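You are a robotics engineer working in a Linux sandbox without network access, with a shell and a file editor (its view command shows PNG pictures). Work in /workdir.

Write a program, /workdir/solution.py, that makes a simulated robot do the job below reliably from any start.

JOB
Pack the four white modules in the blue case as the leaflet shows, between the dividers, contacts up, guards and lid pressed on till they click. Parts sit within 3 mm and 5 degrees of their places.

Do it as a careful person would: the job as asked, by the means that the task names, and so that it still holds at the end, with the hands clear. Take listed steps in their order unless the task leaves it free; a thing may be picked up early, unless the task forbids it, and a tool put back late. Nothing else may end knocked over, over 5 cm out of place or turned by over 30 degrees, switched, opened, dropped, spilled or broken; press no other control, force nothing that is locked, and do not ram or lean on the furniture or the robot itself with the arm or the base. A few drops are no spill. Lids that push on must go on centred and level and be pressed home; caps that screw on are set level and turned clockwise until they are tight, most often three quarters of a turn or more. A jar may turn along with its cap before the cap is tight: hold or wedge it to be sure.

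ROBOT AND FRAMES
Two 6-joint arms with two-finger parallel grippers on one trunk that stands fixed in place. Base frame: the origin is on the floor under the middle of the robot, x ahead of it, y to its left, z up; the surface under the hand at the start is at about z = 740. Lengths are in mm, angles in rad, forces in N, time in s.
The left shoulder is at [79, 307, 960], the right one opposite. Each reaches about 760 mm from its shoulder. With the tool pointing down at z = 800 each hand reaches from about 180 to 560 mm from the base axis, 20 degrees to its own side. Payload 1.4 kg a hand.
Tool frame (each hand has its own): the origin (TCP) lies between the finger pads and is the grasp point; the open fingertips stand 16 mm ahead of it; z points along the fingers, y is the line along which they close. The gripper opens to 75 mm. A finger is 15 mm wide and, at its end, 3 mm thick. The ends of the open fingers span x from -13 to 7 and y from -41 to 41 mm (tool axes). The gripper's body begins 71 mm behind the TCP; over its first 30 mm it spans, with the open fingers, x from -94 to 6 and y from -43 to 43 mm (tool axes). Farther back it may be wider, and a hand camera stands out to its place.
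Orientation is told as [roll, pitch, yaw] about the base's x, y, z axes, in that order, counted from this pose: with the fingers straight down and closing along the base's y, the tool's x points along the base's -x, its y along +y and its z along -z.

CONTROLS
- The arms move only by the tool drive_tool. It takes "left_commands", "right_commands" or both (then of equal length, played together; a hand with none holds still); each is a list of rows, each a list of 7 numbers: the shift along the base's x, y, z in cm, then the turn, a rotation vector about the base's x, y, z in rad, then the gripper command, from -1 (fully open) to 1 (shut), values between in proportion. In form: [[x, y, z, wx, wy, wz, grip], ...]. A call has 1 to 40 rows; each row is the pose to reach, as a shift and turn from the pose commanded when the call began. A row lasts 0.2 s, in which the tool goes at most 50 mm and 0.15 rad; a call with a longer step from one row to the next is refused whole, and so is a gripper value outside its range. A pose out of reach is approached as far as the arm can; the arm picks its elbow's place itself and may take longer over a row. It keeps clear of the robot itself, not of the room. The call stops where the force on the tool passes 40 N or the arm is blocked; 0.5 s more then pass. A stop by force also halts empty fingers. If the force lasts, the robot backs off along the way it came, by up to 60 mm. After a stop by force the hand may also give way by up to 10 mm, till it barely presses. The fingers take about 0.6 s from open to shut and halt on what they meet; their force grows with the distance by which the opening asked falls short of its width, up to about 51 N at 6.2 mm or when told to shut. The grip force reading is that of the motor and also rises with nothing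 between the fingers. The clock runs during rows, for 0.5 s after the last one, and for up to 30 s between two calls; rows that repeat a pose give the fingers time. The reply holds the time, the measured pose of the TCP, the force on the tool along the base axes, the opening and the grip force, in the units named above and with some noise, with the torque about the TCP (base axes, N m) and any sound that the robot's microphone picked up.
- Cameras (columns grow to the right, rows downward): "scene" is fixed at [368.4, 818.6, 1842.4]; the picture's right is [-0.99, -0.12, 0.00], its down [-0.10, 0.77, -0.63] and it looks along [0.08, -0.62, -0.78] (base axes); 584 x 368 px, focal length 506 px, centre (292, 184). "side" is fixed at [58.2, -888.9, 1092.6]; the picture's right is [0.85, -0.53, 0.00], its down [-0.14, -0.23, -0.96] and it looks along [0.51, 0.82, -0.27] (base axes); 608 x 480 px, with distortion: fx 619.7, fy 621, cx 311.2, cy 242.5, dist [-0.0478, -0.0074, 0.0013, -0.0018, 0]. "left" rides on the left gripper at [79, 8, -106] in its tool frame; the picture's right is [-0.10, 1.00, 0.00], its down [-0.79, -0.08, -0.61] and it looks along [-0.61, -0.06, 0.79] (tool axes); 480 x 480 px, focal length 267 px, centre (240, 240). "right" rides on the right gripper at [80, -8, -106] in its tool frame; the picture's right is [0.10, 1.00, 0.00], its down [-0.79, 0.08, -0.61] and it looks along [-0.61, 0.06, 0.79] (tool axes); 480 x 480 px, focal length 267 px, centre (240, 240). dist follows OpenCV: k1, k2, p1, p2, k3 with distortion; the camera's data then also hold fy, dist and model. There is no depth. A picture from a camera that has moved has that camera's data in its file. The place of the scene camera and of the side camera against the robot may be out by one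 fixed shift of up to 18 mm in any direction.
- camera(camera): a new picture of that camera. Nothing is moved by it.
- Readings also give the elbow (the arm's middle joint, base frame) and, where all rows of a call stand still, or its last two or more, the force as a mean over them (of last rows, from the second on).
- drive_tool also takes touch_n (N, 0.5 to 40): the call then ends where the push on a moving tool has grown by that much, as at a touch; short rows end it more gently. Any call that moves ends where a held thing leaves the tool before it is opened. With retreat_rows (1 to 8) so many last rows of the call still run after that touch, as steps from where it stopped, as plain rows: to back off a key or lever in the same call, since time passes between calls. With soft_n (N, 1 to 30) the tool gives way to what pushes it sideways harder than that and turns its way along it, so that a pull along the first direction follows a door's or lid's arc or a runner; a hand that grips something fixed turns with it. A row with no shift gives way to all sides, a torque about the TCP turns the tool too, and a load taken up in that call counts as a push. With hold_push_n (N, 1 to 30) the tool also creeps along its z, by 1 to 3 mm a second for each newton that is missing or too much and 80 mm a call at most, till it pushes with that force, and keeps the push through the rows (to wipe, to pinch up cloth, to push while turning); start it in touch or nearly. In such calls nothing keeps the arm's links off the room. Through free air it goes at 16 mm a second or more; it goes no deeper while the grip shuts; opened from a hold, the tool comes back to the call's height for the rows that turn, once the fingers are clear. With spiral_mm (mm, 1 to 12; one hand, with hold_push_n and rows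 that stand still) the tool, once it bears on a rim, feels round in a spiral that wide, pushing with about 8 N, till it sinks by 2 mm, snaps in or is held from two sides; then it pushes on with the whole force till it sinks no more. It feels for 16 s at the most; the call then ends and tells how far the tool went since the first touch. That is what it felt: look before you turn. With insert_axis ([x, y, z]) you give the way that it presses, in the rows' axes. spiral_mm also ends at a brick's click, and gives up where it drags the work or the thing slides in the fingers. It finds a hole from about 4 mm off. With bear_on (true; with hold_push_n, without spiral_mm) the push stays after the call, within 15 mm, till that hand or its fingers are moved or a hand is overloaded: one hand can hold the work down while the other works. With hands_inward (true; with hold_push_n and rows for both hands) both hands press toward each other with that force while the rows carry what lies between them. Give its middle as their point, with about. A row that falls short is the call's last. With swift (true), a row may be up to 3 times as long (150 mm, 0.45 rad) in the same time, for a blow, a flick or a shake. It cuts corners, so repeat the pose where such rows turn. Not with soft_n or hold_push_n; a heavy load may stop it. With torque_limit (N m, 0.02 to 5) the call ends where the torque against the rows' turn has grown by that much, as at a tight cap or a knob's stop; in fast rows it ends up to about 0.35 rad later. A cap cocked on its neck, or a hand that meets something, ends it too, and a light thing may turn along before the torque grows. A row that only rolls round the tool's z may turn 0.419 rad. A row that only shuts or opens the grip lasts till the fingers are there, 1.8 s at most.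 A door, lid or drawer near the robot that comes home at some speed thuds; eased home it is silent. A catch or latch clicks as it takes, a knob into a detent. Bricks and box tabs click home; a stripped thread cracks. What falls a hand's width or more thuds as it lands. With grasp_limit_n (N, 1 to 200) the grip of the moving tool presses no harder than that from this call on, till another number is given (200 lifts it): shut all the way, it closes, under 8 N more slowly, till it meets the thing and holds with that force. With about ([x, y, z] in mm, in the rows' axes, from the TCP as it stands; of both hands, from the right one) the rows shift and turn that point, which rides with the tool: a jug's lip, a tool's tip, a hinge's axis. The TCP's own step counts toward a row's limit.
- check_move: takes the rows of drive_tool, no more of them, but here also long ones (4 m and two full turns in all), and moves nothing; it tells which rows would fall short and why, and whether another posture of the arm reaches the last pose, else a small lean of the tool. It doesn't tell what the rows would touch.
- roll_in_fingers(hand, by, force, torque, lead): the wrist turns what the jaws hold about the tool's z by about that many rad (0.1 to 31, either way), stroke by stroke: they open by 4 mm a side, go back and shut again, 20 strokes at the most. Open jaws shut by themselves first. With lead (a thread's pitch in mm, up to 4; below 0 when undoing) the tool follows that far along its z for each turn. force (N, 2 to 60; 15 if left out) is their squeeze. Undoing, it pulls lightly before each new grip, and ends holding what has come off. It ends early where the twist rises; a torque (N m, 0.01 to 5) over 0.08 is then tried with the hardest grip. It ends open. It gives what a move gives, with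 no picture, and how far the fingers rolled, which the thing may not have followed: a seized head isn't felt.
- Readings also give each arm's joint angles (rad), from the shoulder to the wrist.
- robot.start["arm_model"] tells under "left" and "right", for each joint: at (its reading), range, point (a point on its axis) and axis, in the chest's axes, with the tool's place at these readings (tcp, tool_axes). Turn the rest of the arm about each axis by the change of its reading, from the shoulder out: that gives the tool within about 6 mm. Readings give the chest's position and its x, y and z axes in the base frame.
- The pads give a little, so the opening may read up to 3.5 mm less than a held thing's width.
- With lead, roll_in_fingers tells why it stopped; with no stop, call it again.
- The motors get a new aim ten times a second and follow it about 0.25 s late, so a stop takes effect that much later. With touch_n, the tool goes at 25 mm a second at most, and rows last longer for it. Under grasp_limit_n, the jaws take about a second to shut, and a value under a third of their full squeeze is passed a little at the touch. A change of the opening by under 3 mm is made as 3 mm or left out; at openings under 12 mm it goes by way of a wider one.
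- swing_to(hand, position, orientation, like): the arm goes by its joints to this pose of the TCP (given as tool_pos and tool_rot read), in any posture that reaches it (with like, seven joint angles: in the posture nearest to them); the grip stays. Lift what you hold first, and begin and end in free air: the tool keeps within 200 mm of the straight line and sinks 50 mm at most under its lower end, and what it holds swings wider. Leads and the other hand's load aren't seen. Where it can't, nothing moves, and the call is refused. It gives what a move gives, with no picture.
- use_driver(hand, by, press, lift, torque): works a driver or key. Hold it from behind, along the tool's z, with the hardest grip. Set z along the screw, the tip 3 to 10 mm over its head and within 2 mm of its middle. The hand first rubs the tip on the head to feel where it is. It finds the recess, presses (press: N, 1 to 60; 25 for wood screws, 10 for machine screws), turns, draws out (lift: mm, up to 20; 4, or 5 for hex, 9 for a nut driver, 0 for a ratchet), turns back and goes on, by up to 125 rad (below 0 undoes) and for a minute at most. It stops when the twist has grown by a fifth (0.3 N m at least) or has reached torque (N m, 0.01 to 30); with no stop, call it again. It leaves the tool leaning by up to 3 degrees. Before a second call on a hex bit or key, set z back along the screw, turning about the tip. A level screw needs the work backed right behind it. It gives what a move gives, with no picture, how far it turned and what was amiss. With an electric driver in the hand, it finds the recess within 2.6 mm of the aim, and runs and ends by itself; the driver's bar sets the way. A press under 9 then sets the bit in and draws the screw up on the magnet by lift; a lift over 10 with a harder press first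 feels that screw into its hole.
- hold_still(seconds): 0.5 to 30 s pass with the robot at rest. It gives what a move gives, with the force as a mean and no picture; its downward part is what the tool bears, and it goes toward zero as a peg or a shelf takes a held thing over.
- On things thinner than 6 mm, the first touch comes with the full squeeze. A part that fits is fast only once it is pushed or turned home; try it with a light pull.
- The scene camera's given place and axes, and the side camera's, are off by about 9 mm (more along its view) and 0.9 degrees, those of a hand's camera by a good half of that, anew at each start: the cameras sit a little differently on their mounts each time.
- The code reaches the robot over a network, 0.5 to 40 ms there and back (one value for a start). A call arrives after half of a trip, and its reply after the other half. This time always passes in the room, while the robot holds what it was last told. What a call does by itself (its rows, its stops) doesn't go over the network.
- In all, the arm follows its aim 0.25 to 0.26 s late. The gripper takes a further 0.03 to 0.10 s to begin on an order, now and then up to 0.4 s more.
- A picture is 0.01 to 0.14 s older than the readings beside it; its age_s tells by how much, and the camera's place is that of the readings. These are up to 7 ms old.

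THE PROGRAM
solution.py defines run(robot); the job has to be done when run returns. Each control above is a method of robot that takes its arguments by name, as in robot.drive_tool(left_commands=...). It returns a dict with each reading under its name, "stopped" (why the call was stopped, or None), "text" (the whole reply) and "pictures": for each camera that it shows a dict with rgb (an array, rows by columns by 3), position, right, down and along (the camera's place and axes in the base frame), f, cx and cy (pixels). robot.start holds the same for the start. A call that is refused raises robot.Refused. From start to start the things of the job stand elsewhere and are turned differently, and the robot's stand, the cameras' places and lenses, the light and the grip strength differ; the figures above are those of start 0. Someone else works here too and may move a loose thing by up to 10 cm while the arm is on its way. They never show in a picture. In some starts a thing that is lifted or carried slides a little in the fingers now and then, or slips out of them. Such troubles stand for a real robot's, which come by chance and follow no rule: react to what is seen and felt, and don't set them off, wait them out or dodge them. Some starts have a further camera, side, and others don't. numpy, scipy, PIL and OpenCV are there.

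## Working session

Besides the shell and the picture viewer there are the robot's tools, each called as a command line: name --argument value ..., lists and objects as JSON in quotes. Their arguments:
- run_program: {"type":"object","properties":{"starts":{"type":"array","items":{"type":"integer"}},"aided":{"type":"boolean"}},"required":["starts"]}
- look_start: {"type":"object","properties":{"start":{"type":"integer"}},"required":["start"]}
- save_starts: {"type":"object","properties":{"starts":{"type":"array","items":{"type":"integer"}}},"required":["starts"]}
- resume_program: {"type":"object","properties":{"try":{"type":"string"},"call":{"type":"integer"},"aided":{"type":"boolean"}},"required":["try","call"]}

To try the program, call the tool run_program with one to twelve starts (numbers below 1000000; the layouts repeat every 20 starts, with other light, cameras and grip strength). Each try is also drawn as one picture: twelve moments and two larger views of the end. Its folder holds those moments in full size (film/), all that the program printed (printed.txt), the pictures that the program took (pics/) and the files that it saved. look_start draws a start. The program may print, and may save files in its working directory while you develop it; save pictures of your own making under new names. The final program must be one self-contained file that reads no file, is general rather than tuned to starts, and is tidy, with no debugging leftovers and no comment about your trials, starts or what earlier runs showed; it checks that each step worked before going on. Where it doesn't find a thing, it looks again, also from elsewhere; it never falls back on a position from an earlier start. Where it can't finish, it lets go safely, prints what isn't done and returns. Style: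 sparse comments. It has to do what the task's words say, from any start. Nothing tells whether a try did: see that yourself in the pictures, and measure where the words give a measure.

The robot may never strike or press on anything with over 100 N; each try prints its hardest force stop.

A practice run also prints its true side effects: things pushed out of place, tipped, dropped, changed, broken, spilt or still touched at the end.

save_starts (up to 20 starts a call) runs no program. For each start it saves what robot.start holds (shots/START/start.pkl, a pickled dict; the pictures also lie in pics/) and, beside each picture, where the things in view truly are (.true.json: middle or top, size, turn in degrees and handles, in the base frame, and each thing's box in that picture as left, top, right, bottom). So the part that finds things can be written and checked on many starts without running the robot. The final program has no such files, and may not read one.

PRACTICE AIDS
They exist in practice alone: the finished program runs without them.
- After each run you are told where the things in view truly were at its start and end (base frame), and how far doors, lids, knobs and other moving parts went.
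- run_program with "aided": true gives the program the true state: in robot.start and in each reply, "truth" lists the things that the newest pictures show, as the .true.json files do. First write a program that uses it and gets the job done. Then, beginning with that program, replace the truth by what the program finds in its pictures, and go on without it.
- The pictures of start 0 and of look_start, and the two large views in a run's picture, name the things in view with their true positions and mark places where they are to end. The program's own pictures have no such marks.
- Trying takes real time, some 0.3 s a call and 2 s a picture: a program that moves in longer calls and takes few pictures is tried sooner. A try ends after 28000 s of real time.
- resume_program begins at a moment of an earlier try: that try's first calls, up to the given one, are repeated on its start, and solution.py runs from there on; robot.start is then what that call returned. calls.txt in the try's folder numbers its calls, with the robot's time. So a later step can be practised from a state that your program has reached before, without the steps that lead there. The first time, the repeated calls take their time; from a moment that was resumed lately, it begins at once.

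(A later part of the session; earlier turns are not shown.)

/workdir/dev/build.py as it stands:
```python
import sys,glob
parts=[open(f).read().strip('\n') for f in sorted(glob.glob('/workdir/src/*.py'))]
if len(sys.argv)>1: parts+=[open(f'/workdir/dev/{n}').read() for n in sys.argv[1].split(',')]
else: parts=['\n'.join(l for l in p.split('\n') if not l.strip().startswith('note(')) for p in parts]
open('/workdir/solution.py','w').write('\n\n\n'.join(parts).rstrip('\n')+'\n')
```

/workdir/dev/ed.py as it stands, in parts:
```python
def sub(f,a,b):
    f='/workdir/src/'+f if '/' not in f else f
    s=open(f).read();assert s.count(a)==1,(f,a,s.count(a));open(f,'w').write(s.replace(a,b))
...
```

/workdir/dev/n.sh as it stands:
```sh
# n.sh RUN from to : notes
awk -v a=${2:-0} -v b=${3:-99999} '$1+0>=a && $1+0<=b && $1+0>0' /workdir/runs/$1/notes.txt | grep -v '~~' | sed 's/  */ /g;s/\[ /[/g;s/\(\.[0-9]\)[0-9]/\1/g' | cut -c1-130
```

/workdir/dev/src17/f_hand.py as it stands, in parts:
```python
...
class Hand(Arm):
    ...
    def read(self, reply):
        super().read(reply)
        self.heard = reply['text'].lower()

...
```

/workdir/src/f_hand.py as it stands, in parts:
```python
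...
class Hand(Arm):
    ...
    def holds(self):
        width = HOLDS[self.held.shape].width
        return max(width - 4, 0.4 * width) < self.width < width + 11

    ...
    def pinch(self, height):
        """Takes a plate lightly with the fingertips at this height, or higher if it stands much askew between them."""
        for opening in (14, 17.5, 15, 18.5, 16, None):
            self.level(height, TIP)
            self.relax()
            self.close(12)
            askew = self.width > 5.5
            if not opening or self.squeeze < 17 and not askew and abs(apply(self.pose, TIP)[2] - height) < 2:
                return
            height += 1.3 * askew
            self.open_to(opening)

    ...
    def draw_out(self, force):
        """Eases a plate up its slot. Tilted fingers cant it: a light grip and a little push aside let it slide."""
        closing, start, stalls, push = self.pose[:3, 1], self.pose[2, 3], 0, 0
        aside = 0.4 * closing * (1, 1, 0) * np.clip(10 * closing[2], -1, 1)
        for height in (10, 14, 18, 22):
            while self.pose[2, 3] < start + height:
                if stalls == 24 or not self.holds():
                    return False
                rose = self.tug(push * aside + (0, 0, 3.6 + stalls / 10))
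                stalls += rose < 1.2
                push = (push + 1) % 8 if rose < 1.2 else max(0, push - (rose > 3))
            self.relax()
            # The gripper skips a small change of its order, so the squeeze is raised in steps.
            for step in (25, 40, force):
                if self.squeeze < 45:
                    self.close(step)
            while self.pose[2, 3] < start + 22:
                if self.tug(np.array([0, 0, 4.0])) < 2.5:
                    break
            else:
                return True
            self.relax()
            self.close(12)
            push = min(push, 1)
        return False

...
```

```bash
cd /workdir && cat src/a_math.py src/b_shapes.py src/g_world.py src/h_plans.py
```

```text
"""Packs four modules in the transit case: dividers, modules, guards, lid."""
import collections
import contextlib
import functools
import itertools
import re

import cv2
import numpy as np
from scipy.linalg import block_diag
from scipy.spatial import ConvexHull
from scipy.spatial.transform import Rotation

TABLE = 740.0
DOWN = np.diag([-1.0, 1.0, -1.0])
norm = np.linalg.norm


class Mishap(Exception):
    """A step did not go as it should."""


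class Lost(Mishap):
    """A thing is nowhere to be seen."""


def turn(vector):
    return cv2.Rodrigues(np.array(vector, float))[0]


def turn_vector(matrix):
    return Rotation.from_matrix(matrix).as_rotvec()


def pose(position=(0, 0, 0), axes=np.eye(3)):
    out = np.eye(4)
    out[:3, :3], out[:3, 3] = axes, position
    return out


def flat_pose(x, y, yaw, z=TABLE):
    return pose((x, y, z), turn((0, 0, yaw)))


def above(t, height):
    return pose((0, 0, height)) @ t


def twist(v):
    return pose(v[:3], turn(v[3:]))


def untwist(t):
    return np.r_[t[:3, 3], turn_vector(t[:3, :3])]


def inv(t):
    return pose(-t[:3, :3].T @ t[:3, 3], t[:3, :3].T)


def adjoint(t):
    axes = t[:3, :3]
    return np.block([[axes, np.cross(t[:3, 3], axes.T).T], [np.zeros((3, 3)), axes]])


def apply(t, points):
    return np.asarray(points, float) @ t[:3, :3].T + t[:3, 3]


def yaw_of(t):
    return np.arctan2(t[1, 0], t[0, 0])


def wrap(angle, period=2 * np.pi):
    return (angle + period / 2) % period - period / 2
GREEN, BLUE, RED, YELLOW, WHITE, GREY, BLACK, BROWN, HAND = range(9)


def box(x, y, z):
    """Corners of a box; a single number stands for a span about zero."""
    spans = [(-s, s) if np.isscalar(s) else s for s in (x, y, z)]
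    return np.array(list(itertools.product(*spans)), float)


def both(solids, axis):
    flip = np.where(np.arange(3) == axis, -1, 1)
    return solids + [(corners * flip, colour) for corners, colour in solids]


class Shape:
    """Convex solids of one colour each, with points spread along their edges."""

    def __init__(self, name, solids, spacing=2.5):
        faces, points, tangents = [], [], []
        for corners, _ in solids:
            planes = ConvexHull(corners).equations
            planes = planes[np.unique(planes.round(4) + 0.0, axis=0, return_index=True)[1]]
            faces.append(planes)
            on = np.abs(corners @ planes[:, :3].T + planes[:, 3]) < 1e-3
            for i, j in itertools.combinations(range(len(corners)), 2):
                edge = corners[j] - corners[i]
                length = norm(edge)
                if (on[i] & on[j]).sum() > 1 and length > 2.9:
                    count = max(1, int((length - 1.5) / spacing))
                    places = 0.5 + (np.arange(count) - (count - 1) / 2) * spacing / length
                    points.extend(corners[i] + places[:, None] * edge)
                    tangents.extend([edge / length] * count)
        most = max(map(len, faces))
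        self.name, self.solids = name, solids
        self.planes = np.array([np.vstack([f] + [f[:1]] * (most - len(f))) for f in faces], np.float32)
        self.colours = np.array([colour for _, colour in solids])
        self.corners = np.vstack([corners for corners, _ in solids])
        depth = np.einsum('spk,nk->nsp', self.planes[..., :3], points) + self.planes[..., 3]
        exposed = (depth.max(2) > -0.1).all(1)
        self.points, self.tangents = np.array(points)[exposed], np.array(tangents)[exposed]
        low, high = self.corners.min(0), self.corners.max(0)
        self.centre, self.half, self.height = (low + high) / 2, (high - low) / 2, high[2]
        self.box = box(*zip(low, high))
        self.radius = norm(self.corners - self.centre, axis=1).max()

    def cast(self, origin, rays):
        """Depth, colour and surface normal where rays from one origin first meet the shape."""
        depth, colour, normal = np.full(len(rays), np.inf), np.zeros(len(rays), int), np.zeros((len(rays), 3))
        near = np.flatnonzero(norm(np.cross(rays, self.centre - origin), axis=1) < self.radius * norm(rays, axis=1))
        if not len(near):
            return depth, colour, normal
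        slope = np.einsum('spk,nk->pns', self.planes[..., :3], rays[near].astype(np.float32)) + 1e-9
        t = -(self.planes[..., :3] @ origin + self.planes[..., 3]).T[:, None].astype(np.float32) / slope
        entries = np.where(slope < 0, t, -np.inf)
        enter, leave = entries.max(0), np.where(slope > 0, t, np.inf).min(0)
        enter[(enter >= leave) | (enter < 0)] = np.inf
        solid, rows = enter.argmin(1), np.arange(len(near))
        depth[near], colour[near] = enter[rows, solid], self.colours[solid]
        normal[near] = self.planes[solid, entries[:, rows, solid].argmax(0), :3]
        return depth, colour, normal

    def distance(self, points):
        """How far points lie outside the shape's box; below zero inside."""
        beyond = np.abs(points - self.centre) - self.half
        return norm(np.maximum(beyond, 0), axis=-1) + np.minimum(beyond.max(-1), 0)


# Each shape stands on z = 0 with its long side along x.
CASE = Shape('case', [(box(106, 53.4, (0, 3)), BLUE)] + both([
    (box(106, (50.4, 53.4), (0, 46.8)), BLUE), (box(110, (52, 57.5), (34.6, 36)), BLUE),
    (box(50, (52, 53.5), (8.6, 25.4)), YELLOW)], 1) + both([
        (box((103, 106), 53.4, (0, 46.8)), BLUE), (box((105, 110), 57.5, (34.6, 36)), BLUE),
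        *((box((97.5, 104), y, (0, 46.8)), BLUE) for y in (12.4, (16.4, 51), (-51, -16.4)))], 0))
LONG = Shape('long divider', [(box(2.3, 1.55, (0, 22)), GREY)] + both([(box((2.1, 102), 1.55, (0, 44.6)), GREY)], 0))
CROSS = Shape('cross divider', [(box(49.6, 1.55, (22.2, 44.6)), YELLOW), (box(12.5, 1.55, (0, 22.4)), YELLOW)]
              + both([(box((16.55, 49.6), 1.55, (0, 22.4)), YELLOW)], 0))
MODULE = Shape('module', [(np.vstack([box(47, 14.85, (0, 63.9)), box(45.65, 16.2, (1.35, 62.55))]), WHITE)] + [
    (box((x - 2.35, x + 2.35), 7.4, (63, 64.1)), BROWN) for x in np.arange(-2, 3) * 10.1])
GUARD = Shape('guard', [(box(28, 19.2, (11.2, 12.9)), RED)] + both([(box(28, (16.2, 19.2), (0, 11.5)), RED)], 1))
LID = Shape('lid', [(box(109.5, 57, (0, 40.4)), BLUE),
                    (np.vstack([box(34.4, 7.7, (57.6, 64.1)), box(34.4, 4.8, (54.7, 67))]), BLACK)] + both([
                        (box((26, 35.4), 7.4, (39, 56)), BLACK), (box((45.7, 100.5), 23.1, (39, 40.5)), WHITE)], 0))
RACK = Shape('rack', [(box(60, 70, (0, 5.2)), GREY)] + [
    (box(39.3, (y + low, y + low + 5.85), (4, 19.8)), BLACK) for y in (-45, 0, 45) for low in (-7.9, 2.05)])
RACK_SLOTS = [(CROSS, pose((0, -45, 8))), (LONG, pose((0, 0, 8))), (LONG, pose((0, 45, 8)))]
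FINGERTIP = 16.0


@functools.cache
def hand_shape(opening):
    """The gripper in its tool frame; each finger section is (z, far edge, inner face, outer face)."""
    sections = [(FINGERTIP, -6, 0, 2), (-11, -28, 0, 8), (-45, -56, 2, 22), (-71, -94, 4, 30)]
    rings = [box((far, 6.5), (opening / 2 + inner, opening / 2 + outer), (z, z))[::2]
             for z, far, inner, outer in sections]
    finger = [(np.vstack(rings[k:k + 2]), HAND) for k in range(3)]
    body = [(box((-94, 6), max(54, opening / 2 + 30), (-105, -61)), HAND), (box((-88, -12), 32, (-200, -105)), HAND),
            (box((82, 112), 24, (-140, -110)), HAND)]
    return Shape('hand', both(finger, 1) + body, spacing=5)
Hint = collections.namedtuple('Hint', 'pose information pull')


class World:
    """The things of the job and what the hand cameras tell about them."""

    def __init__(self, robot):
        self.robot, self.filter = robot, Filter()
        self.hands = self.left, self.right = [Hand(robot, side, self.filter) for side in ('left', 'right')]
        self.left.other, self.right.other = self.right, self.left
        shapes = [CASE, LID, RACK, CROSS, LONG, LONG] + [MODULE] * 4 + [GUARD] * 4
        self.things = [Thing(self.filter, shape) for shape in shapes]
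        self.case, self.lid, self.rack = self.things[:3]
        self.front, self.ends = None, [0, 0]
        for divider, (_, local) in zip(self.things[3:6], RACK_SLOTS):
            divider.put(self.rack, local, np.array([2, 0.3, 0.3, 0.02, 0.003, 0.005]))

    def known(self, but=()):
        return [thing for thing in self.things if thing.root.known and thing not in but]

    def family(self, root):
        return [thing for thing in self.things if thing.root is root]

    def remoteness(self, place):
        return min(norm(place - hand.linkage.base[:2]) for hand in self.hands)

    def lose(self, thing):
        thing.put(None, flat_pose(*thing.pose[:2, 3], yaw_of(thing.pose)), LYING)
        thing.known = False

    def snap(self, hand):
        for each in self.hands:
            each.age()
        view = View(self.robot.camera(camera=hand.side)['pictures'][hand.side], hand.camera.pose)
        view.hand = hand
        return view

    def scene(self, view, but=()):
        """Shapes in the camera's frame."""
        view.camera = view.hand.camera.pose
        items = [(hand_shape(round(hand.width)), hand.pose) for hand in self.hands]
        items += [(thing.shape, thing.pose) for thing in self.known(but)]
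        return [(shape, inv(view.camera) @ t) for shape, t in items]

    def fit(self, view, things, widen):
        guesses, slopes, floors = zip(*(self.filter.relate(view.hand.camera, thing) for thing in things))
        doubt, slopes = 2 * self.filter.doubt, np.vstack(slopes)
        for thing in things:
            doubt[thing.slots, thing.slots] += (thing.stray * (widen if thing.root is thing else 1)) ** 2
        items = [(thing.shape, guess) for thing, guess in zip(things, guesses)]
        return fit_together(view, items, slopes @ doubt @ slopes.T + block_diag(*floors), self.scene(view, things))

    def measure(self, view, roots, least=0.6):
        """Fits these things and all that they hold. For each: True if it is there, False if not, None if hidden."""
        things, best = [thing for root in roots for thing in self.family(root)], -1
        for widen in (1, 4):
            trial = self.fit(view, things, widen)
            if share(trial) > best:
                fits, best, stretch = dict(zip(things, trial)), share(trial), widen
            groups = {root: [fits[thing] for thing in self.family(root)] for root in roots}
            if all(share(group) > 0.75 or sum(fit.expected for fit in group) < 20 for group in groups.values()):
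                break
        verdicts, camera = {}, view.hand.camera
        for thing, fit in fits.items():
            group = groups[thing.root]
            judged = group if thing.root is thing else [fit]
            enough = sum(each.expected for each in judged) >= 20
            verdicts[thing] = bool(min(share(group), share(judged)) >= least) if enough else None
        good = [thing for thing, fit in fits.items() if verdicts[thing] and share([fit]) > 0.5]
        for root in {thing.root for thing in good if self.filter.surprise(camera, thing, fits[thing]) > 22}:
            root.loosen(2 * stretch * root.stray)
        for thing in sorted(good, key=lambda thing: -fits[thing].hits):
            if self.filter.surprise(camera, thing, fits[thing]) < 40:
                self.filter.update(camera, thing, fits[thing])
                thing.sightings += 1
        return verdicts

    def find_fingers(self, hand, views):
        fit = TipFit(views, inv(hand.camera.local), hand.width)
        if fit.found:
            self.filter.update(hand.camera, hand, fit)
        return fit.found

    def find_front(self, view):
        """The bench's near edge, where its green ends."""
        grid = np.stack(np.meshgrid(np.arange(120, 450, 3.0), np.arange(-200, 200, 10.0), TABLE), -1)[:, :, 0]
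        pixels = view.project(apply(inv(view.hand.camera.pose), grid))
        seen = view.inside(pixels)
        green = ((view.likeness(view.sample(pixels), GREEN) > 0.4) & seen).sum(0) > 0.4 * seen.sum(0)
        edges = np.flatnonzero(green[1:] & ~green[:-1] & (seen.sum(0)[:-1] > 12))
        if len(edges):
            self.front = grid[0, edges[0] + 1, 0]

    def find_ends(self, view):
        """How far the bench's green is seen to reach to either side."""
        grid = np.stack(np.meshgrid(np.arange(250, 560, 5.0), np.arange(-800, 800, 5.0), TABLE), -1)[:, :, 0]
        pixels = view.project(apply(inv(view.camera), grid))
        green = (view.likeness(view.sample(pixels), GREEN) > 0.4) & view.inside(pixels)
        _, labels, stats, _ = cv2.connectedComponentsWithStats(green.astype(np.uint8))
        if green.sum() > 500:
            rows = grid[(labels == 1 + stats[1:, 4].argmax()).sum(1) > 20, 0, 1]
            self.ends = [rows.min(initial=self.ends[0]), rows.max(initial=self.ends[1])]

    def study(self, view, shapes=(CASE, RACK, LID, GUARD, MODULE)):
        """Checks the things that lie on the bench, and looks for those whose place is not known."""
        loose = [thing for thing in self.things if thing.shape in shapes and thing.parent is None]
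        if any(thing.known for thing in loose):
            verdicts = self.measure(view, [thing for thing in loose if thing.known])
            for thing in loose:
                thing.known = thing.known and (verdicts[thing] is not False or thing is self.rack)
        for shape in shapes:
            missing = [thing for thing in loose if thing.shape is shape and not thing.known]
            if not missing:
                continue
            whole = Shape(shape.name, [(apply(inv(missing[0].pose) @ part.pose, corners), colour)
                                       for part in self.family(missing[0]) for corners, colour in part.shape.solids])
            for t in Finder(view, whole, [np.eye(4)], self.scene(view)).guesses():
                thing = min(missing, key=lambda thing: norm(thing.pose[:3, 3] - t[:3, 3]))
                if self.adopt(view, thing, t):
                    missing.remove(thing)
                if not missing:
                    break

    def adopt(self, view, thing, t):
        """Takes a thing to lie at this pose if its edges bear that out."""
        camera, before = view.hand.camera, thing.local
        if thing is not self.rack and abs(wrap(yaw_of(t) - yaw_of(before))) > np.pi / 2:
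            t = t @ HALF_TURN
        thing.put(None, t, LYING)
        self.filter.update(camera, thing, Hint(inv(camera.pose) @ t, np.diag([0.04, 0.04, 0, 0, 0, 400]), np.zeros(6)))
        thing.sightings = 0
        if not self.measure(view, [thing], least=0.77)[thing]:
            thing.local, thing.known = before, False
        return thing.known
HALF_TURN = flat_pose(0, 0, np.pi, 0)
HALVES = np.eye(4), HALF_TURN
TIP = np.array([0, 0, FINGERTIP])
Plan = collections.namedtuple('Plan', 'hand thing grasp grip opening goal')
# Leans and tilts of the fingers in degrees, the most upright first.
LEANING = [(lean, 0) for lean in (0, 8, -8, 16, -16, 24, -24, 32)]
TILTING = sorted(itertools.product((0, 8, -8, 16, -16), range(-22, 23, 2)), key=lambda s: s[0] ** 2 + 3 * s[1] ** 2)
ANYHOW = [(lean, tilt) for tilt in (0, 4, -4, 8, -8, 12, -12) for lean, _ in LEANING]
# Entries are the heights over its seat at which a part has to find its way in.
Hold = collections.namedtuple('Hold', 'width depth force slants entries')
HOLDS = {LONG: Hold(3.1, 11, 60, TILTING, (43,)), CROSS: Hold(3.1, 11, 60, TILTING, (44, 23)),
         MODULE: Hold(32.4, 14, 30, LEANING, (45,)), GUARD: Hold(38.4, 9.5, 28, LEANING, (11.5,)),
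         LID: Hold(15.4, 19, 60, LEANING[:5], (34, 11)), CASE: Hold(3.0, 8, 40, (), ())}


def grip_pose(tip, yaw, lean, tilt=0.0):
    """Tool pose with the fingertips' lowest corner at the height of tip, leaning about the closing line."""
    axes = turn((0, 0, yaw)) @ turn((tilt, 0, 0)) @ turn((0, -lean, 0)) @ DOWN
    return pose(np.add(tip, (0, 0, 5 * abs(np.sin(lean)))), axes) @ pose(-TIP)


def clearance(points, tools, things):
    """Least distance of points that ride with the tool from these things."""
    cloud = np.vstack([apply(tool, points) for tool in tools])
    return min([thing.shape.distance(apply(inv(thing.pose), cloud)).min() for thing in things] + [99.0])


def approach(hand, tool, straight, bend=0.0):
    """Tool poses over this one, if the arm can come straight down that far with some room in its joints."""
    ends = [hand.solve(above(tool, height), 0.04) for height in (0, straight)]
    if any(q is None or q[2] < bend for q in ends):
        return None
    return [hand.tool(q) for q in hand.upward(ends[0], 60)[::2]]


def plan_carry(world, things, goals, slants):
    """The most upright grip by which one of these things can be taken to one of the goals."""
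    shape = things[0].shape
    hold = HOLDS[shape]
    for play, least, bend in ((24, 7, STRETCHED), (16, 5, 0.7), (12, 3, 0), (10, 0, 0)):
        fingers = hand_shape(round(hold.width + play)).points
        for (lean, tilt), yaw, thing, hand in itertools.product(np.radians(slants), (0, np.pi), things, world.hands):
            # Tilted fingers wedge a plate in its slot, the more the deeper they hold it.
            tip = (0, 0, shape.height - hold.depth + (thing.parent is world.rack) * min(22 * abs(tilt), 3.2))
            grasp, grip = grip_pose(tip, yaw, lean, tilt), grip_pose(tip, yaw, lean)
            tools, others = approach(hand, thing.pose @ grasp, 14, bend), world.known([thing])
            if tools is None or clearance(fingers, tools, others) < least:
                continue
            for goal in goals:
                inside = thing.shape.distance(goal[:3, 3] - world.case.pose[:3, 3]) < 70
                tools = approach(hand, goal @ grip, max(hold.entries) + 14)
                if tools and clearance(fingers, tools, [t for t in others if not inside or t.parent is None
                                                        and t is not world.case]) > least:
                    return Plan(hand, thing, grasp, grip, hold.width + play, goal)
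    return None


def footprint(thing):
    x, y = thing.shape.half[:2]
    corners = np.array([(x, y, 0), (-x, y, 0), (-x, -y, 0), (x, -y, 0), (x, y, 0)])
    return apply(thing.pose, np.vstack([np.linspace(a, b, int(norm(b - a) / 12) + 2)
                                        for a, b in itertools.pairwise(corners)]))[:, :2]


def passing(shape, places, points):
    """Least distance of points from a shape's footprint at each place (x, y, yaw)."""
    offset = (points @ (1, 1j) - (places[..., :2] @ (1, 1j))[..., None]) * np.exp(-1j * places[..., 2:])
    return np.maximum(np.abs(offset.real) - shape.half[0], np.abs(offset.imag) - shape.half[1]).min(-1)


def plan_slide(world, thing, goals, grips, opening):
    """A way along the bench to one of the goals (x, y, yaw, cost), a grip for it, and what has to make room."""
    shape, start = thing.shape, np.r_[thing.pose[:2, 3], yaw_of(thing.pose)]
    goals = np.array(goals, float)
    goals[:, 2] = start[2] + wrap(goals[:, 2] - start[2], np.pi)
    bends = np.array(list(itertools.product((0, -45, 45, -80), (0, -45, 45, -110, 110), (0, -0.5, 0.5))))
    routes, costs = [], []
    for goal, bend in itertools.product(goals, bends):
        via = (start + goal[:3]) / 2 + bend * (1, 1, goal[2] - start[2])
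        routes.append(np.vstack([np.linspace(start, via, 8), np.linspace(via, goal[:3], 8)[1:]]))
        costs.append(goal[3] + 0.002 * norm(bend[:2]) + 0.05 * abs(bend[2]))
    routes, costs = np.array(routes), np.array(costs)
    depth = np.abs(np.cos(routes[..., 2])) * shape.half[0] + np.abs(np.sin(routes[..., 2])) * shape.half[1]
    far = routes[..., 0] + depth
    costs[(far.max(1) > far[:, 0] + 5) | ((routes[..., 0] - depth).min(1) < world.front - 20)] = np.inf
    others, blocks = [other for other in world.known([thing]) if other.parent in (None, world.rack)], []
    for other in others:
        distance, small = passing(shape, routes, footprint(other)), other.shape in (GUARD, MODULE)
        blocks.append((distance.min(1) < min(18, distance[0, 0] - 3)) | (distance[:, -1] < (45 if small else 12)))
        costs[blocks[-1]] += 1 + max(0, world.remoteness(other.pose[:2, 3]) - 470) / 25 if small else np.inf
    fingers = hand_shape(opening).points
    # Only the three best ways to each goal are worth a look.
    best = (np.argsort(costs.reshape(len(goals), -1))[:, :3] + len(bends) * np.arange(len(goals))[:, None]).ravel()
    for k in sorted(best[np.isfinite(costs[best])], key=costs.__getitem__):
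        blockers = [other for other, block in zip(others, blocks) if block[k]]
        for grip, hand in itertools.product(grips, world.hands[::-1]):
            tools = [flat_pose(*place) @ grip for place in routes[k]]
            if all(approach(hand, tool, 14) for tool in (tools[0], tools[-1], *tools[2:-1:3])):
                tools += approach(hand, tools[0], 14)
                if clearance(fingers, tools, [other for other in others if other not in blockers]) > 8:
                    return Plan(hand, thing, grip, grip, opening, routes[k]), blockers
    raise Mishap(f'there is no way to bring the {shape.name} within reach')


def free_spots(world, thing, route=None):
    """Poses on the bench with room round them, the best few before each arm."""
    found = []
    for side in (1, -1):
        spots = np.array(list(itertools.product(np.arange(world.front + 50, 500, 20), side * np.arange(150, 700, 20))))
        places = np.c_[spots, np.arctan2(spots[:, 1] - 300 * side, spots[:, 0] - 60)]
        room = np.min([passing(thing.shape, places, footprint(other)) for other in world.known([thing])], axis=0)
        room[(spots[:, 1] < world.ends[0] + 75) | (spots[:, 1] > world.ends[1] - 75)] = 0
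        if route is not None:
            room = np.minimum(room, [passing(CASE, route, spot[None]).min() - thing.shape.half[0] for spot in spots])
        cost = np.maximum(65 - room, 0) + 0.02 * norm(spots - (360, 260 * side), axis=1)
        found += [(cost[k], flat_pose(*places[k])) for k in np.argsort(cost)[:8] if room[k] > 25]
    return [spot @ half for _, spot in sorted(found, key=lambda item: item[0]) for half in HALVES]


def plan_watch(hand, target, balls):
    """Joint angles from which this hand's camera sees the target from the side, clear of the other arm."""
    heading = np.arctan2(*(target - hand.linkage.base)[1::-1])
    options = itertools.product((270, 310, 350, 400), np.arange(-1.0, 1.01, 0.2), (0.45, 0.6, 0.75), (0, 0.5, -0.5, 1, -1))
    for distance, bearing, height, roll in sorted(
            options, key=lambda o: o[0] / 60 + abs(o[1]) + 2 * abs(o[2] - 0.6) + 0.4 * abs(o[3])):
        way = turn((0, 0, heading + bearing)) @ turn((0, height, 0))[:, 0]
        axes = turn(way * roll) @ tool_pose(0, heading + bearing, 1.3 - height)[:3, :3]
        q = hand.solve(pose(target - distance * way, axes) @ pose(-hand.camera.local[:3, 3]), 0.1)
        if q is None or hand.lowest(q) < SAFE:
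            continue
        own = hand.balls(q)
        if gap(own[15:], np.r_[hand.linkage.base[:2], 990, 70][None]) < 10:
            continue
        if gap(own, balls) > 15 and (own[:, 0] - own[:, 3])[np.abs(own[:, 1]) < 230].min(initial=999) > 110:
            return q
    return None
```

```bash
cd /workdir && cat dev/ed.py dev/s.sh dev/rec.py dev/dr.sh && python3 - <<'E'
exec(open('dev/ed.py').read())
sub('src/f_hand.py',"askew = self.width > 5.5","askew = self.width > 6.2")
sub('src/f_hand.py',"height += 1.3 * askew","height += askew")
sub('src/f_hand.py',"if stalls == 24 or not self.holds():","if stalls == 36 or not self.holds():")
sub('src/f_hand.py',"(0, 0, 3.6 + stalls / 10))","(0, 0, 3.6 + min(stalls / 8, 2.4)))")
E
grep -n "askew\|stalls" src/f_hand.py; python3 dev/build.py rec.py
```

```text
def sub(f,a,b):
    f='/workdir/src/'+f if '/' not in f else f
    s=open(f).read();assert s.count(a)==1,(f,a,s.count(a));open(f,'w').write(s.replace(a,b))
def between(f,a,b,new):
    f='/workdir/src/'+f if '/' not in f else f
    s=open(f).read();i=s.index(a);j=s.index(b,i) if b else len(s);open(f,'w').write(s[:i]+new+s[j:])
# s.sh RUNPREFIX : troubles only
for d in /workdir/runs/$1_*; do r=$(basename $d); echo "== $r $(grep -c . $d/calls.txt) calls, $(grep -c 'heard: snap' $d/notes.txt) snaps, in F/T $(grep -c ' in False' $d/notes.txt)/$(grep -c ' in True' $d/notes.txt)"; bash /workdir/dev/n.sh $r | grep -E "MISHAP|STOPPED|TEXT|DROPPED|seated (False|None)|width" | grep -v "heard: snap" | cut -c1-${2:-120} | awk '{k=$0; sub(/^[0-9]+ /,"",k); if(k!=p) print; p=k}' | head -${3:-12}; done
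import pickle,time,traceback
MILLI=np.repeat([1,1e3],3);LOG=[];SNAPS=[];NOTES=open('notes.txt','w');FITS=[]
def fmt(a):
    if isinstance(a,np.ndarray): return np.array2string(a,precision=2,suppress_small=True,max_line_width=250).replace('\n','')
    if isinstance(a,float): return '%.2f'%a
    if isinstance(a,(list,tuple)): return '['+' '.join(map(fmt,a))+']'
    if isinstance(a,Thing): return a.shape.name
    return str(a)
def note(*a):
    print(len(LOG),*map(fmt,a),file=NOTES,flush=True)
class Rec:
    def __init__(s,r): s.r=r;s.Refused=r.Refused;s.start=r.start;s.n=0;s.f=open('log.pkl','wb');pickle.dump(r.start,s.f)
    def __getattr__(s,name):
        def call(**k):
            rep=getattr(s.r,name)(**k);e=dict(rep)
            if 'pictures' in e: e['pictures']={c:{**p,'rgb':cv2.imencode('.png',p['rgb'])[1]} for c,p in e['pictures'].items()}
            LOG.append(name);pickle.dump((name,k,e),s.f);s.f.flush()
            t=rep.get('text','')
            if rep.get('stopped'): note('STOPPED',rep['stopped'])
            for l in t.split('\n'):
                if any(w in l.lower() for w in('sound','heard','click','thud','slip','out of reach')): note('TEXT',l[:200])
            return rep
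        return call
_fit=World.fit
def fit(s,view,*a):
    F=_fit(s,view,*a);FITS.append((view.call,view,F));del FITS[:-60];return F
World.fit=fit
_snap=World.snap
def snap(s,h):
    v=_snap(s,h);v.call=len(LOG);T=s.things;ref=lambda p:None if p is None else T.index(p) if p in T else p.side
    if SNAPS: pickle.dump((v.call,h.side,dict(doubt=s.filter.doubt[:s.filter.used,:s.filter.used].astype('f8'),front=s.front,things=[(ref(t.parent),t.local,t.known,t.sightings) for t in T],
        hands=[{**{k:getattr(h,k) for k in('q','errors','slack','width','seen_at')},'cam':h.camera.local,'held':ref(h.held)} for h in s.hands])),SNAPS[0]);SNAPS[0].flush()
    return v
World.snap=snap
_measure=World.measure
def measure(s,view,roots,**k):
    V=_measure(s,view,roots,**k);F=max([f[2] for f in FITS[-2:] if f[1] is view and len(f[2])==len(V)],key=share)
    bad=['%s%d/%d'%(t.shape.name[:2],f.hits,f.expected) for (t,v),f in zip(V.items(),F) if v is False and t.root is t]
    if bad: note('  miss',view.call,view.hand.side[0],*bad,k.get('least',''))
    return V
World.measure=measure
_run=run
def run(robot):
    t=time.time();SNAPS.append(open('states.pkl','wb'))
    try: _run(Rec(robot))
    except Exception: note(traceback.format_exc()[-900:]);print(traceback.format_exc()[-200:])
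    note('real',time.time()-t,'cpu',time.process_time())
for r in /workdir/runs/$1*; do echo == ${r##*/}; grep -E "PACK|pick error|bear|STOPPED|DROP|width|MISHAP|FAILED|Error|close 12" $r/notes.txt | sed -E 's/pick error \[ *([^ ]+) +([^ ]+) +([^ ]+).*/err \2 \3/; s/bear \[ *([^ ]+) +([^ ]+) *\] \[ *([^ ]+) +[^ ]+ +([^ ]+) *\]/(\1,\2) \3 \4 w/; s/^[0-9]+ //; s/(\.[0-9])[0-9]/\1/g; s/stopped in row . \(left hand\): //; s/; the comm.*//' | tr '\n' ';' | sed 's/PACK/\nPACK/g'| sed -E "s/ w ([0-9.]+) ([0-9]+)\\.[0-9]/ w\\1 \\2/g"; echo; done
185:        """Takes a plate lightly with the fingertips at this height, or higher if it stands much askew between them."""
190:            askew = self.width > 6.2
191:            if not opening or self.squeeze < 17 and not askew and abs(apply(self.pose, TIP)[2] - height) < 2:
193:            height += askew
210:        closing, start, stalls, push = self.pose[:3, 1], self.pose[2, 3], 0, 0
214:                if stalls == 36 or not self.holds():
216:                rose = self.tug(push * aside + (0, 0, 3.6 + min(stalls / 8, 2.4)))
217:                stalls += rose < 1.2
```

run_program --starts '[160,161,162,163,164,176,167,168]'

```text
start 160: the program ran to its end; ended at 1175 s after 770 calls; force stops 0; side effects: none; picture: runs/031_start160/film.png
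truly, at the start (base frame, mm): transit case middle [572.0, -127.0, 764.0], turned -23.0 degrees; long divider middle [595.0, 180.0, 771.0], turned -90.0 degrees; long divider middle [640.0, 180.0, 771.0], turned -90.0 degrees; cross divider middle [550.0, 180.0, 771.0], turned -90.0 degrees; white module middle [418.0, -283.0, 772.0], turned 10.0 degrees; white module middle [461.0, -351.0, 772.0], turned -2.0 degrees; white module middle [453.0, -411.0, 772.0], turned -12.0 degrees; white module middle [453.0, -525.0, 772.0], turned 14.0 degrees; contact guard middle [510.0, 27.0, 746.0], turned 35.0 degrees; contact guard middle [407.0, 44.0, 746.0], turned 127.0 degrees; contact guard middle [370.0, 199.0, 746.0], turned -29.0 degrees; contact guard middle [401.0, 320.0, 746.0], turned 12.0 degrees; case lid middle [612.0, -422.0, 773.0], turned -97.0 degrees
truly, at the end (base frame, mm): transit case middle [383.0, 4.0, 764.0], turned -87.0 degrees; long divider middle [369.0, 3.0, 767.0], turned 93.0 degrees; long divider middle [397.0, 4.0, 767.0], turned 93.0 degrees; cross divider middle [383.0, 3.0, 767.0], turned -177.0 degrees; white module middle [352.0, -48.0, 776.0], turned 93.0 degrees; white module middle [346.0, 51.0, 776.0], turned 93.0 degrees; white module middle [413.0, 53.0, 776.0], turned 93.0 degrees; white module middle [418.0, -45.0, 776.0], turned 93.0 degrees; contact guard middle [346.0, 51.0, 805.0], turned -87.0 degrees; contact guard middle [413.0, 53.0, 805.0], turned 94.0 degrees; contact guard middle [418.0, -45.0, 805.0], turned -87.0 degrees; contact guard middle [352.0, -48.0, 805.0], turned -87.0 degrees; case lid middle [383.0, 4.0, 812.0], turned -87.0 degrees
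The case is packed and its lid has clicked.

start 161: the program ran to its end; ended at 924 s after 606 calls; force stops 0; side effects: none; picture: runs/031_start161/film.png
truly, at the start (base frame, mm): transit case middle [585.0, -105.0, 764.0], turned -152.0 degrees; long divider middle [595.0, 180.0, 771.0], turned -90.0 degrees; long divider middle [640.0, 180.0, 771.0], turned -90.0 degrees; cross divider middle [550.0, 180.0, 771.0], turned -90.0 degrees; white module middle [389.0, -211.0, 772.0], turned 7.0 degrees; white module middle [439.0, -289.0, 772.0], turned 3.0 degrees; white module middle [417.0, -394.0, 772.0], turned -6.0 degrees; white module middle [445.0, -466.0, 772.0], turned 26.0 degrees; contact guard middle [384.0, -20.0, 746.0], turned -27.0 degrees; contact guard middle [373.0, 119.0, 746.0], turned -115.0 degrees; contact guard middle [454.0, 205.0, 746.0], turned 10.0 degrees; contact guard middle [355.0, 236.0, 746.0], turned -11.0 degrees; case lid middle [602.0, -377.0, 773.0], turned -93.0 degrees
truly, at the end (base frame, mm): transit case middle [381.0, -17.0, 764.0], turned -93.0 degrees; long divider middle [395.0, -17.0, 767.0], turned 87.0 degrees; long divider middle [366.0, -16.0, 767.0], turned 87.0 degrees; cross divider middle [381.0, -17.0, 767.0], turned 177.0 degrees; white module middle [343.0, -65.0, 776.0], turned 86.0 degrees; white module middle [415.0, 30.0, 776.0], turned 87.0 degrees; white module middle [350.0, 34.0, 776.0], turned 87.0 degrees; white module middle [409.0, -69.0, 776.0], turned 87.0 degrees; contact guard middle [343.0, -65.0, 805.0], turned -93.0 degrees; contact guard middle [415.0, 30.0, 805.0], turned 87.0 degrees; contact guard middle [360.0, 263.0, 746.0], turned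 -7.0 degrees; contact guard middle [350.0, 34.0, 805.0], turned -93.0 degrees; case lid middle [602.0, -377.0, 773.0], turned -93.0 degrees
Stopped: the left arm cannot reach its aim. Not packed: 1 x guard, 1 x lid

start 162: the program ran to its end; ended at 1063 s after 704 calls; force stops 0; side effects: none; picture: runs/031_start162/film.png
truly, at the start (base frame, mm): transit case middle [594.0, -58.0, 764.0], turned -102.0 degrees; long divider middle [595.0, 230.0, 771.0], turned -90.0 degrees; long divider middle [640.0, 230.0, 771.0], turned -90.0 degrees; cross divider middle [550.0, 230.0, 771.0], turned -90.0 degrees; white module middle [392.0, -204.0, 772.0], turned 10.0 degrees; white module middle [483.0, -273.0, 772.0], turned 7.0 degrees; white module middle [483.0, -360.0, 772.0], turned -168.0 degrees; white module middle [373.0, -436.0, 772.0], turned -1.0 degrees; contact guard middle [466.0, 48.0, 746.0], turned 1.0 degrees; contact guard middle [368.0, 85.0, 746.0], turned 7.0 degrees; contact guard middle [431.0, 217.0, 746.0], turned -20.0 degrees; contact guard middle [419.0, 302.0, 746.0], turned 19.0 degrees; case lid middle [625.0, -330.0, 773.0], turned -92.0 degrees
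truly, at the end (base frame, mm): transit case middle [375.0, -7.0, 764.0], turned -90.0 degrees; long divider middle [389.0, -8.0, 767.0], turned 90.0 degrees; long divider middle [360.0, -7.0, 767.0], turned 90.0 degrees; cross divider middle [374.0, -8.0, 767.0], turned 179.0 degrees; white module middle [341.0, 42.0, 776.0], turned 90.0 degrees; white module middle [340.0, -56.0, 776.0], turned 90.0 degrees; white module middle [407.0, 41.0, 776.0], turned -90.0 degrees; white module middle [406.0, -57.0, 776.0], turned 90.0 degrees; contact guard middle [406.0, -57.0, 805.0], turned -91.0 degrees; contact guard middle [341.0, 42.0, 805.0], turned -91.0 degrees; contact guard middle [407.0, 41.0, 805.0], turned -90.0 degrees; contact guard middle [340.0, -56.0, 805.0], turned -90.0 degrees; case lid middle [375.0, -7.0, 812.0], turned -90.0 degrees
The case is packed and its lid has clicked.

start 163: the program ran to its end; ended at 411 s after 230 calls; force stops 0; side effects: none; picture: runs/031_start163/film.png
truly, at the start (base frame, mm): transit case middle [505.0, -176.0, 764.0], turned 91.0 degrees; long divider middle [545.0, 130.0, 771.0], turned -90.0 degrees; long divider middle [590.0, 130.0, 771.0], turned -90.0 degrees; cross divider middle [500.0, 130.0, 771.0], turned -90.0 degrees; white module middle [368.0, -222.0, 772.0], turned 9.0 degrees; white module middle [336.0, -285.0, 772.0], turned -2.0 degrees; white module middle [368.0, -369.0, 772.0], turned 14.0 degrees; white module middle [352.0, -542.0, 772.0], turned 8.0 degrees; contact guard middle [380.0, 12.0, 746.0], turned 135.0 degrees; contact guard middle [351.0, 114.0, 746.0], turned 8.0 degrees; contact guard middle [435.0, 167.0, 746.0], turned 160.0 degrees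; contact guard middle [508.0, 287.0, 746.0], turned 35.0 degrees; case lid middle [573.0, -468.0, 773.0], turned -106.0 degrees
truly, at the end (base frame, mm): transit case middle [351.0, -16.0, 764.0], turned 88.0 degrees; long divider middle [545.0, 130.0, 771.0], turned -90.0 degrees; long divider middle [366.0, -18.0, 767.0], turned 88.0 degrees; cross divider middle [500.0, 130.0, 771.0], turned -90.0 degrees; white module middle [280.0, -678.0, 772.0], turned -59.0 degrees; white module middle [336.0, -285.0, 772.0], turned -2.0 degrees; white module middle [368.0, -369.0, 772.0], turned 14.0 degrees; white module middle [352.0, -542.0, 772.0], turned 8.0 degrees; contact guard middle [311.0, 201.0, 746.0], turned 156.0 degrees; contact guard middle [375.0, 297.0, 746.0], turned -1.0 degrees; contact guard middle [435.0, 167.0, 746.0], turned 160.0 degrees; contact guard middle [508.0, 287.0, 746.0], turned 35.0 degrees; case lid middle [573.0, -468.0, 773.0], turned -106.0 degrees
Stopped: a long divider cannot be found. Not packed: 2 x long divider, 1 x cross divider, 4 x module, 4 x guard, 1 x lid

start 164: the program ran to its end; ended at 1101 s after 742 calls; force stops 0; side effects: none; picture: runs/031_start164/film.png
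truly, at the start (base frame, mm): transit case middle [572.0, -44.0, 764.0], turned -10.0 degrees; long divider middle [595.0, 230.0, 771.0], turned -90.0 degrees; long divider middle [640.0, 230.0, 771.0], turned -90.0 degrees; cross divider middle [550.0, 230.0, 771.0], turned -90.0 degrees; white module middle [492.0, -210.0, 772.0], turned 36.0 degrees; white module middle [465.0, -291.0, 772.0], turned -2.0 degrees; white module middle [483.0, -342.0, 772.0], turned 4.0 degrees; white module middle [537.0, -478.0, 772.0], turned -19.0 degrees; contact guard middle [387.0, 67.0, 746.0], turned 3.0 degrees; contact guard middle [402.0, 205.0, 746.0], turned -6.0 degrees; contact guard middle [404.0, 274.0, 746.0], turned 21.0 degrees; contact guard middle [385.0, 348.0, 746.0], turned -28.0 degrees; case lid middle [612.0, -278.0, 773.0], turned -90.0 degrees
truly, at the end (base frame, mm): transit case middle [383.0, -10.0, 764.0], turned -90.0 degrees; long divider middle [369.0, -11.0, 767.0], turned 90.0 degrees; long divider middle [397.0, -11.0, 767.0], turned 90.0 degrees; cross divider middle [383.0, -11.0, 767.0], turned -180.0 degrees; white module middle [416.0, -61.0, 776.0], turned 90.0 degrees; white module middle [415.0, 37.0, 776.0], turned 90.0 degrees; white module middle [350.0, 40.0, 776.0], turned 90.0 degrees; white module middle [349.0, -60.0, 776.0], turned 90.0 degrees; contact guard middle [415.0, 37.0, 805.0], turned -90.0 degrees; contact guard middle [349.0, -60.0, 805.0], turned -90.0 degrees; contact guard middle [350.0, 40.0, 805.0], turned -90.0 degrees; contact guard middle [416.0, -61.0, 805.0], turned -90.0 degrees; case lid middle [383.0, -10.0, 812.0], turned -90.0 degrees
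The case is packed and its lid has clicked.

start 176: the program ran to its end; ended at 41 s after 26 calls; force stops 0; side effects: none; picture: runs/031_start176/film.png
truly, at the start (base frame, mm): transit case middle [532.0, -99.0, 764.0], turned -90.0 degrees; long divider middle [595.0, 180.0, 771.0], turned -90.0 degrees; long divider middle [640.0, 180.0, 771.0], turned -90.0 degrees; cross divider middle [550.0, 180.0, 771.0], turned -90.0 degrees; white module middle [543.0, -248.0, 772.0], turned 3.0 degrees; white module middle [429.0, -293.0, 772.0], turned -8.0 degrees; white module middle [460.0, -396.0, 772.0], turned -6.0 degrees; white module middle [429.0, -485.0, 772.0], turned 124.0 degrees; contact guard middle [387.0, -2.0, 746.0], turned -29.0 degrees; contact guard middle [356.0, 134.0, 746.0], turned -38.0 degrees; contact guard middle [347.0, 209.0, 746.0], turned -2.0 degrees; contact guard middle [461.0, 195.0, 746.0], turned 35.0 degrees; case lid middle [700.0, -373.0, 773.0], turned -94.0 degrees
truly, at the end (base frame, mm): transit case middle [532.0, -99.0, 764.0], turned -90.0 degrees; long divider middle [595.0, 180.0, 771.0], turned -90.0 degrees; long divider middle [640.0, 180.0, 771.0], turned -90.0 degrees; cross divider middle [550.0, 180.0, 771.0], turned -90.0 degrees; white module middle [543.0, -248.0, 772.0], turned 3.0 degrees; white module middle [429.0, -293.0, 772.0], turned -8.0 degrees; white module middle [460.0, -396.0, 772.0], turned -6.0 degrees; white module middle [429.0, -485.0, 772.0], turned 124.0 degrees; contact guard middle [387.0, -2.0, 746.0], turned -29.0 degrees; contact guard middle [356.0, 134.0, 746.0], turned -38.0 degrees; contact guard middle [347.0, 209.0, 746.0], turned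 -2.0 degrees; contact guard middle [461.0, 195.0, 746.0], turned 35.0 degrees; case lid middle [700.0, -373.0, 773.0], turned -94.0 degrees
Stopped: the right camera does not show its fingers. Not packed: 2 x long divider, 1 x cross divider, 4 x module, 4 x guard, 1 x lid

start 167: the program ran to its end; ended at 1973 s after 1396 calls; force stops 0; side effects: none; picture: runs/031_start167/film.png
truly, at the start (base frame, mm): transit case middle [507.0, -145.0, 764.0], turned -105.0 degrees; long divider middle [545.0, 130.0, 771.0], turned -90.0 degrees; long divider middle [590.0, 130.0, 771.0], turned -90.0 degrees; cross divider middle [500.0, 130.0, 771.0], turned -90.0 degrees; white module middle [328.0, -226.0, 772.0], turned 23.0 degrees; white module middle [352.0, -351.0, 772.0], turned -10.0 degrees; white module middle [356.0, -440.0, 772.0], turned 10.0 degrees; white module middle [453.0, -555.0, 772.0], turned 39.0 degrees; contact guard middle [359.0, -70.0, 746.0], turned -9.0 degrees; contact guard middle [379.0, 36.0, 746.0], turned 25.0 degrees; contact guard middle [427.0, 128.0, 746.0], turned 1.0 degrees; contact guard middle [432.0, 240.0, 746.0], turned 6.0 degrees; case lid middle [576.0, -452.0, 773.0], turned -91.0 degrees
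truly, at the end (base frame, mm): transit case middle [362.0, -43.0, 764.0], turned -98.0 degrees; long divider middle [376.0, -46.0, 767.0], turned 82.0 degrees; long divider middle [347.0, -42.0, 767.0], turned 82.0 degrees; cross divider middle [362.0, -45.0, 767.0], turned -8.0 degrees; white module middle [386.0, -98.0, 776.0], turned 82.0 degrees; white module middle [335.0, 12.0, 776.0], turned 82.0 degrees; white module middle [321.0, -89.0, 776.0], turned 82.0 degrees; white module middle [400.0, -1.0, 776.0], turned 81.0 degrees; contact guard middle [335.0, 12.0, 805.0], turned -98.0 degrees; contact guard middle [400.0, -1.0, 805.0], turned -98.0 degrees; contact guard middle [321.0, -89.0, 805.0], turned -98.0 degrees; contact guard middle [386.0, -98.0, 805.0], turned -98.0 degrees; case lid middle [370.0, -305.0, 773.0], turned 179.0 degrees
Stopped: the lid does not go in. Not packed: 1 x lid

start 168: the program ran to its end; ended at 2231 s after 1739 calls; force stops 0; side effects: none; picture: runs/031_start168/film.png
truly, at the start (base frame, mm): transit case middle [571.0, -112.0, 764.0], turned -103.0 degrees; long divider middle [595.0, 180.0, 771.0], turned -90.0 degrees; long divider middle [640.0, 180.0, 771.0], turned -90.0 degrees; cross divider middle [550.0, 180.0, 771.0], turned -90.0 degrees; white module middle [404.0, -256.0, 772.0], turned -22.0 degrees; white module middle [405.0, -341.0, 772.0], turned -8.0 degrees; white module middle [445.0, -398.0, 772.0], turned 3.0 degrees; white module middle [414.0, -462.0, 772.0], turned -11.0 degrees; contact guard middle [437.0, -49.0, 746.0], turned 19.0 degrees; contact guard middle [380.0, 107.0, 746.0], turned -16.0 degrees; contact guard middle [429.0, 185.0, 746.0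], turned -171.0 degrees; contact guard middle [464.0, 284.0, 746.0], turned 28.0 degrees; case lid middle [612.0, -375.0, 773.0], turned -89.0 degrees
truly, at the end (base frame, mm): transit case middle [352.0, -7.0, 764.0], turned -92.0 degrees; long divider middle [366.0, -7.0, 767.0], turned 88.0 degrees; long divider middle [338.0, -6.0, 767.0], turned 88.0 degrees; cross divider middle [352.0, -7.0, 767.0], turned -2.0 degrees; white module middle [320.0, 45.0, 776.0], turned 88.0 degrees; white module middle [386.0, 41.0, 776.0], turned 88.0 degrees; white module middle [316.0, -56.0, 776.0], turned 88.0 degrees; white module middle [382.0, -58.0, 776.0], turned 88.0 degrees; contact guard middle [386.0, 41.0, 805.0], turned 88.0 degrees; contact guard middle [320.0, 45.0, 805.0], turned -92.0 degrees; contact guard middle [316.0, -56.0, 805.0], turned 88.0 degrees; contact guard middle [382.0, -58.0, 805.0], turned -92.0 degrees; case lid middle [612.0, -375.0, 773.0], turned -89.0 degrees
Stopped: there is no way to bring the case within reach. Not packed: 1 x lid
```

```bash
cd /workdir && sh dev/s.sh 031 120 22
```

```text
== 031_start160 770 calls, 5 snaps, in F/T 0/14
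== 031_start161 606 calls, 3 snaps, in F/T 1/11
586 MISHAP the left arm cannot reach its aim
== 031_start162 704 calls, 5 snaps, in F/T 1/14
== 031_start163 230 calls, 0 snaps, in F/T 0/1
157 STOPPED stopped in row 4 (left hand): the held thing left the tool; the commanded pose is now the measured one
157 MISHAP the left arm did not get to its aim
157 DROPPED long divider [360.0 -3.8 767.0]
226 MISHAP a long divider cannot be found
== 031_start164 742 calls, 5 snaps, in F/T 2/14
== 031_start167 1396 calls, 4 snaps, in F/T 40/12
33 MISHAP the guard is not where it was
859 MISHAP the lid does not go in
== 031_start168 1739 calls, 4 snaps, in F/T 4/56
358 MISHAP the cross divider does not go home
1333 STOPPED stopped in row 7 (right hand): the held thing left the tool; the commanded pose is now the measured one
1333 MISHAP the right arm did not get to its aim
1335 DROPPED module [400.3 -247.3 788.8]
1719 MISHAP there is no way to bring the case within reach
== 031_start176 26 calls, 0 snaps, in F/T 0/0
```

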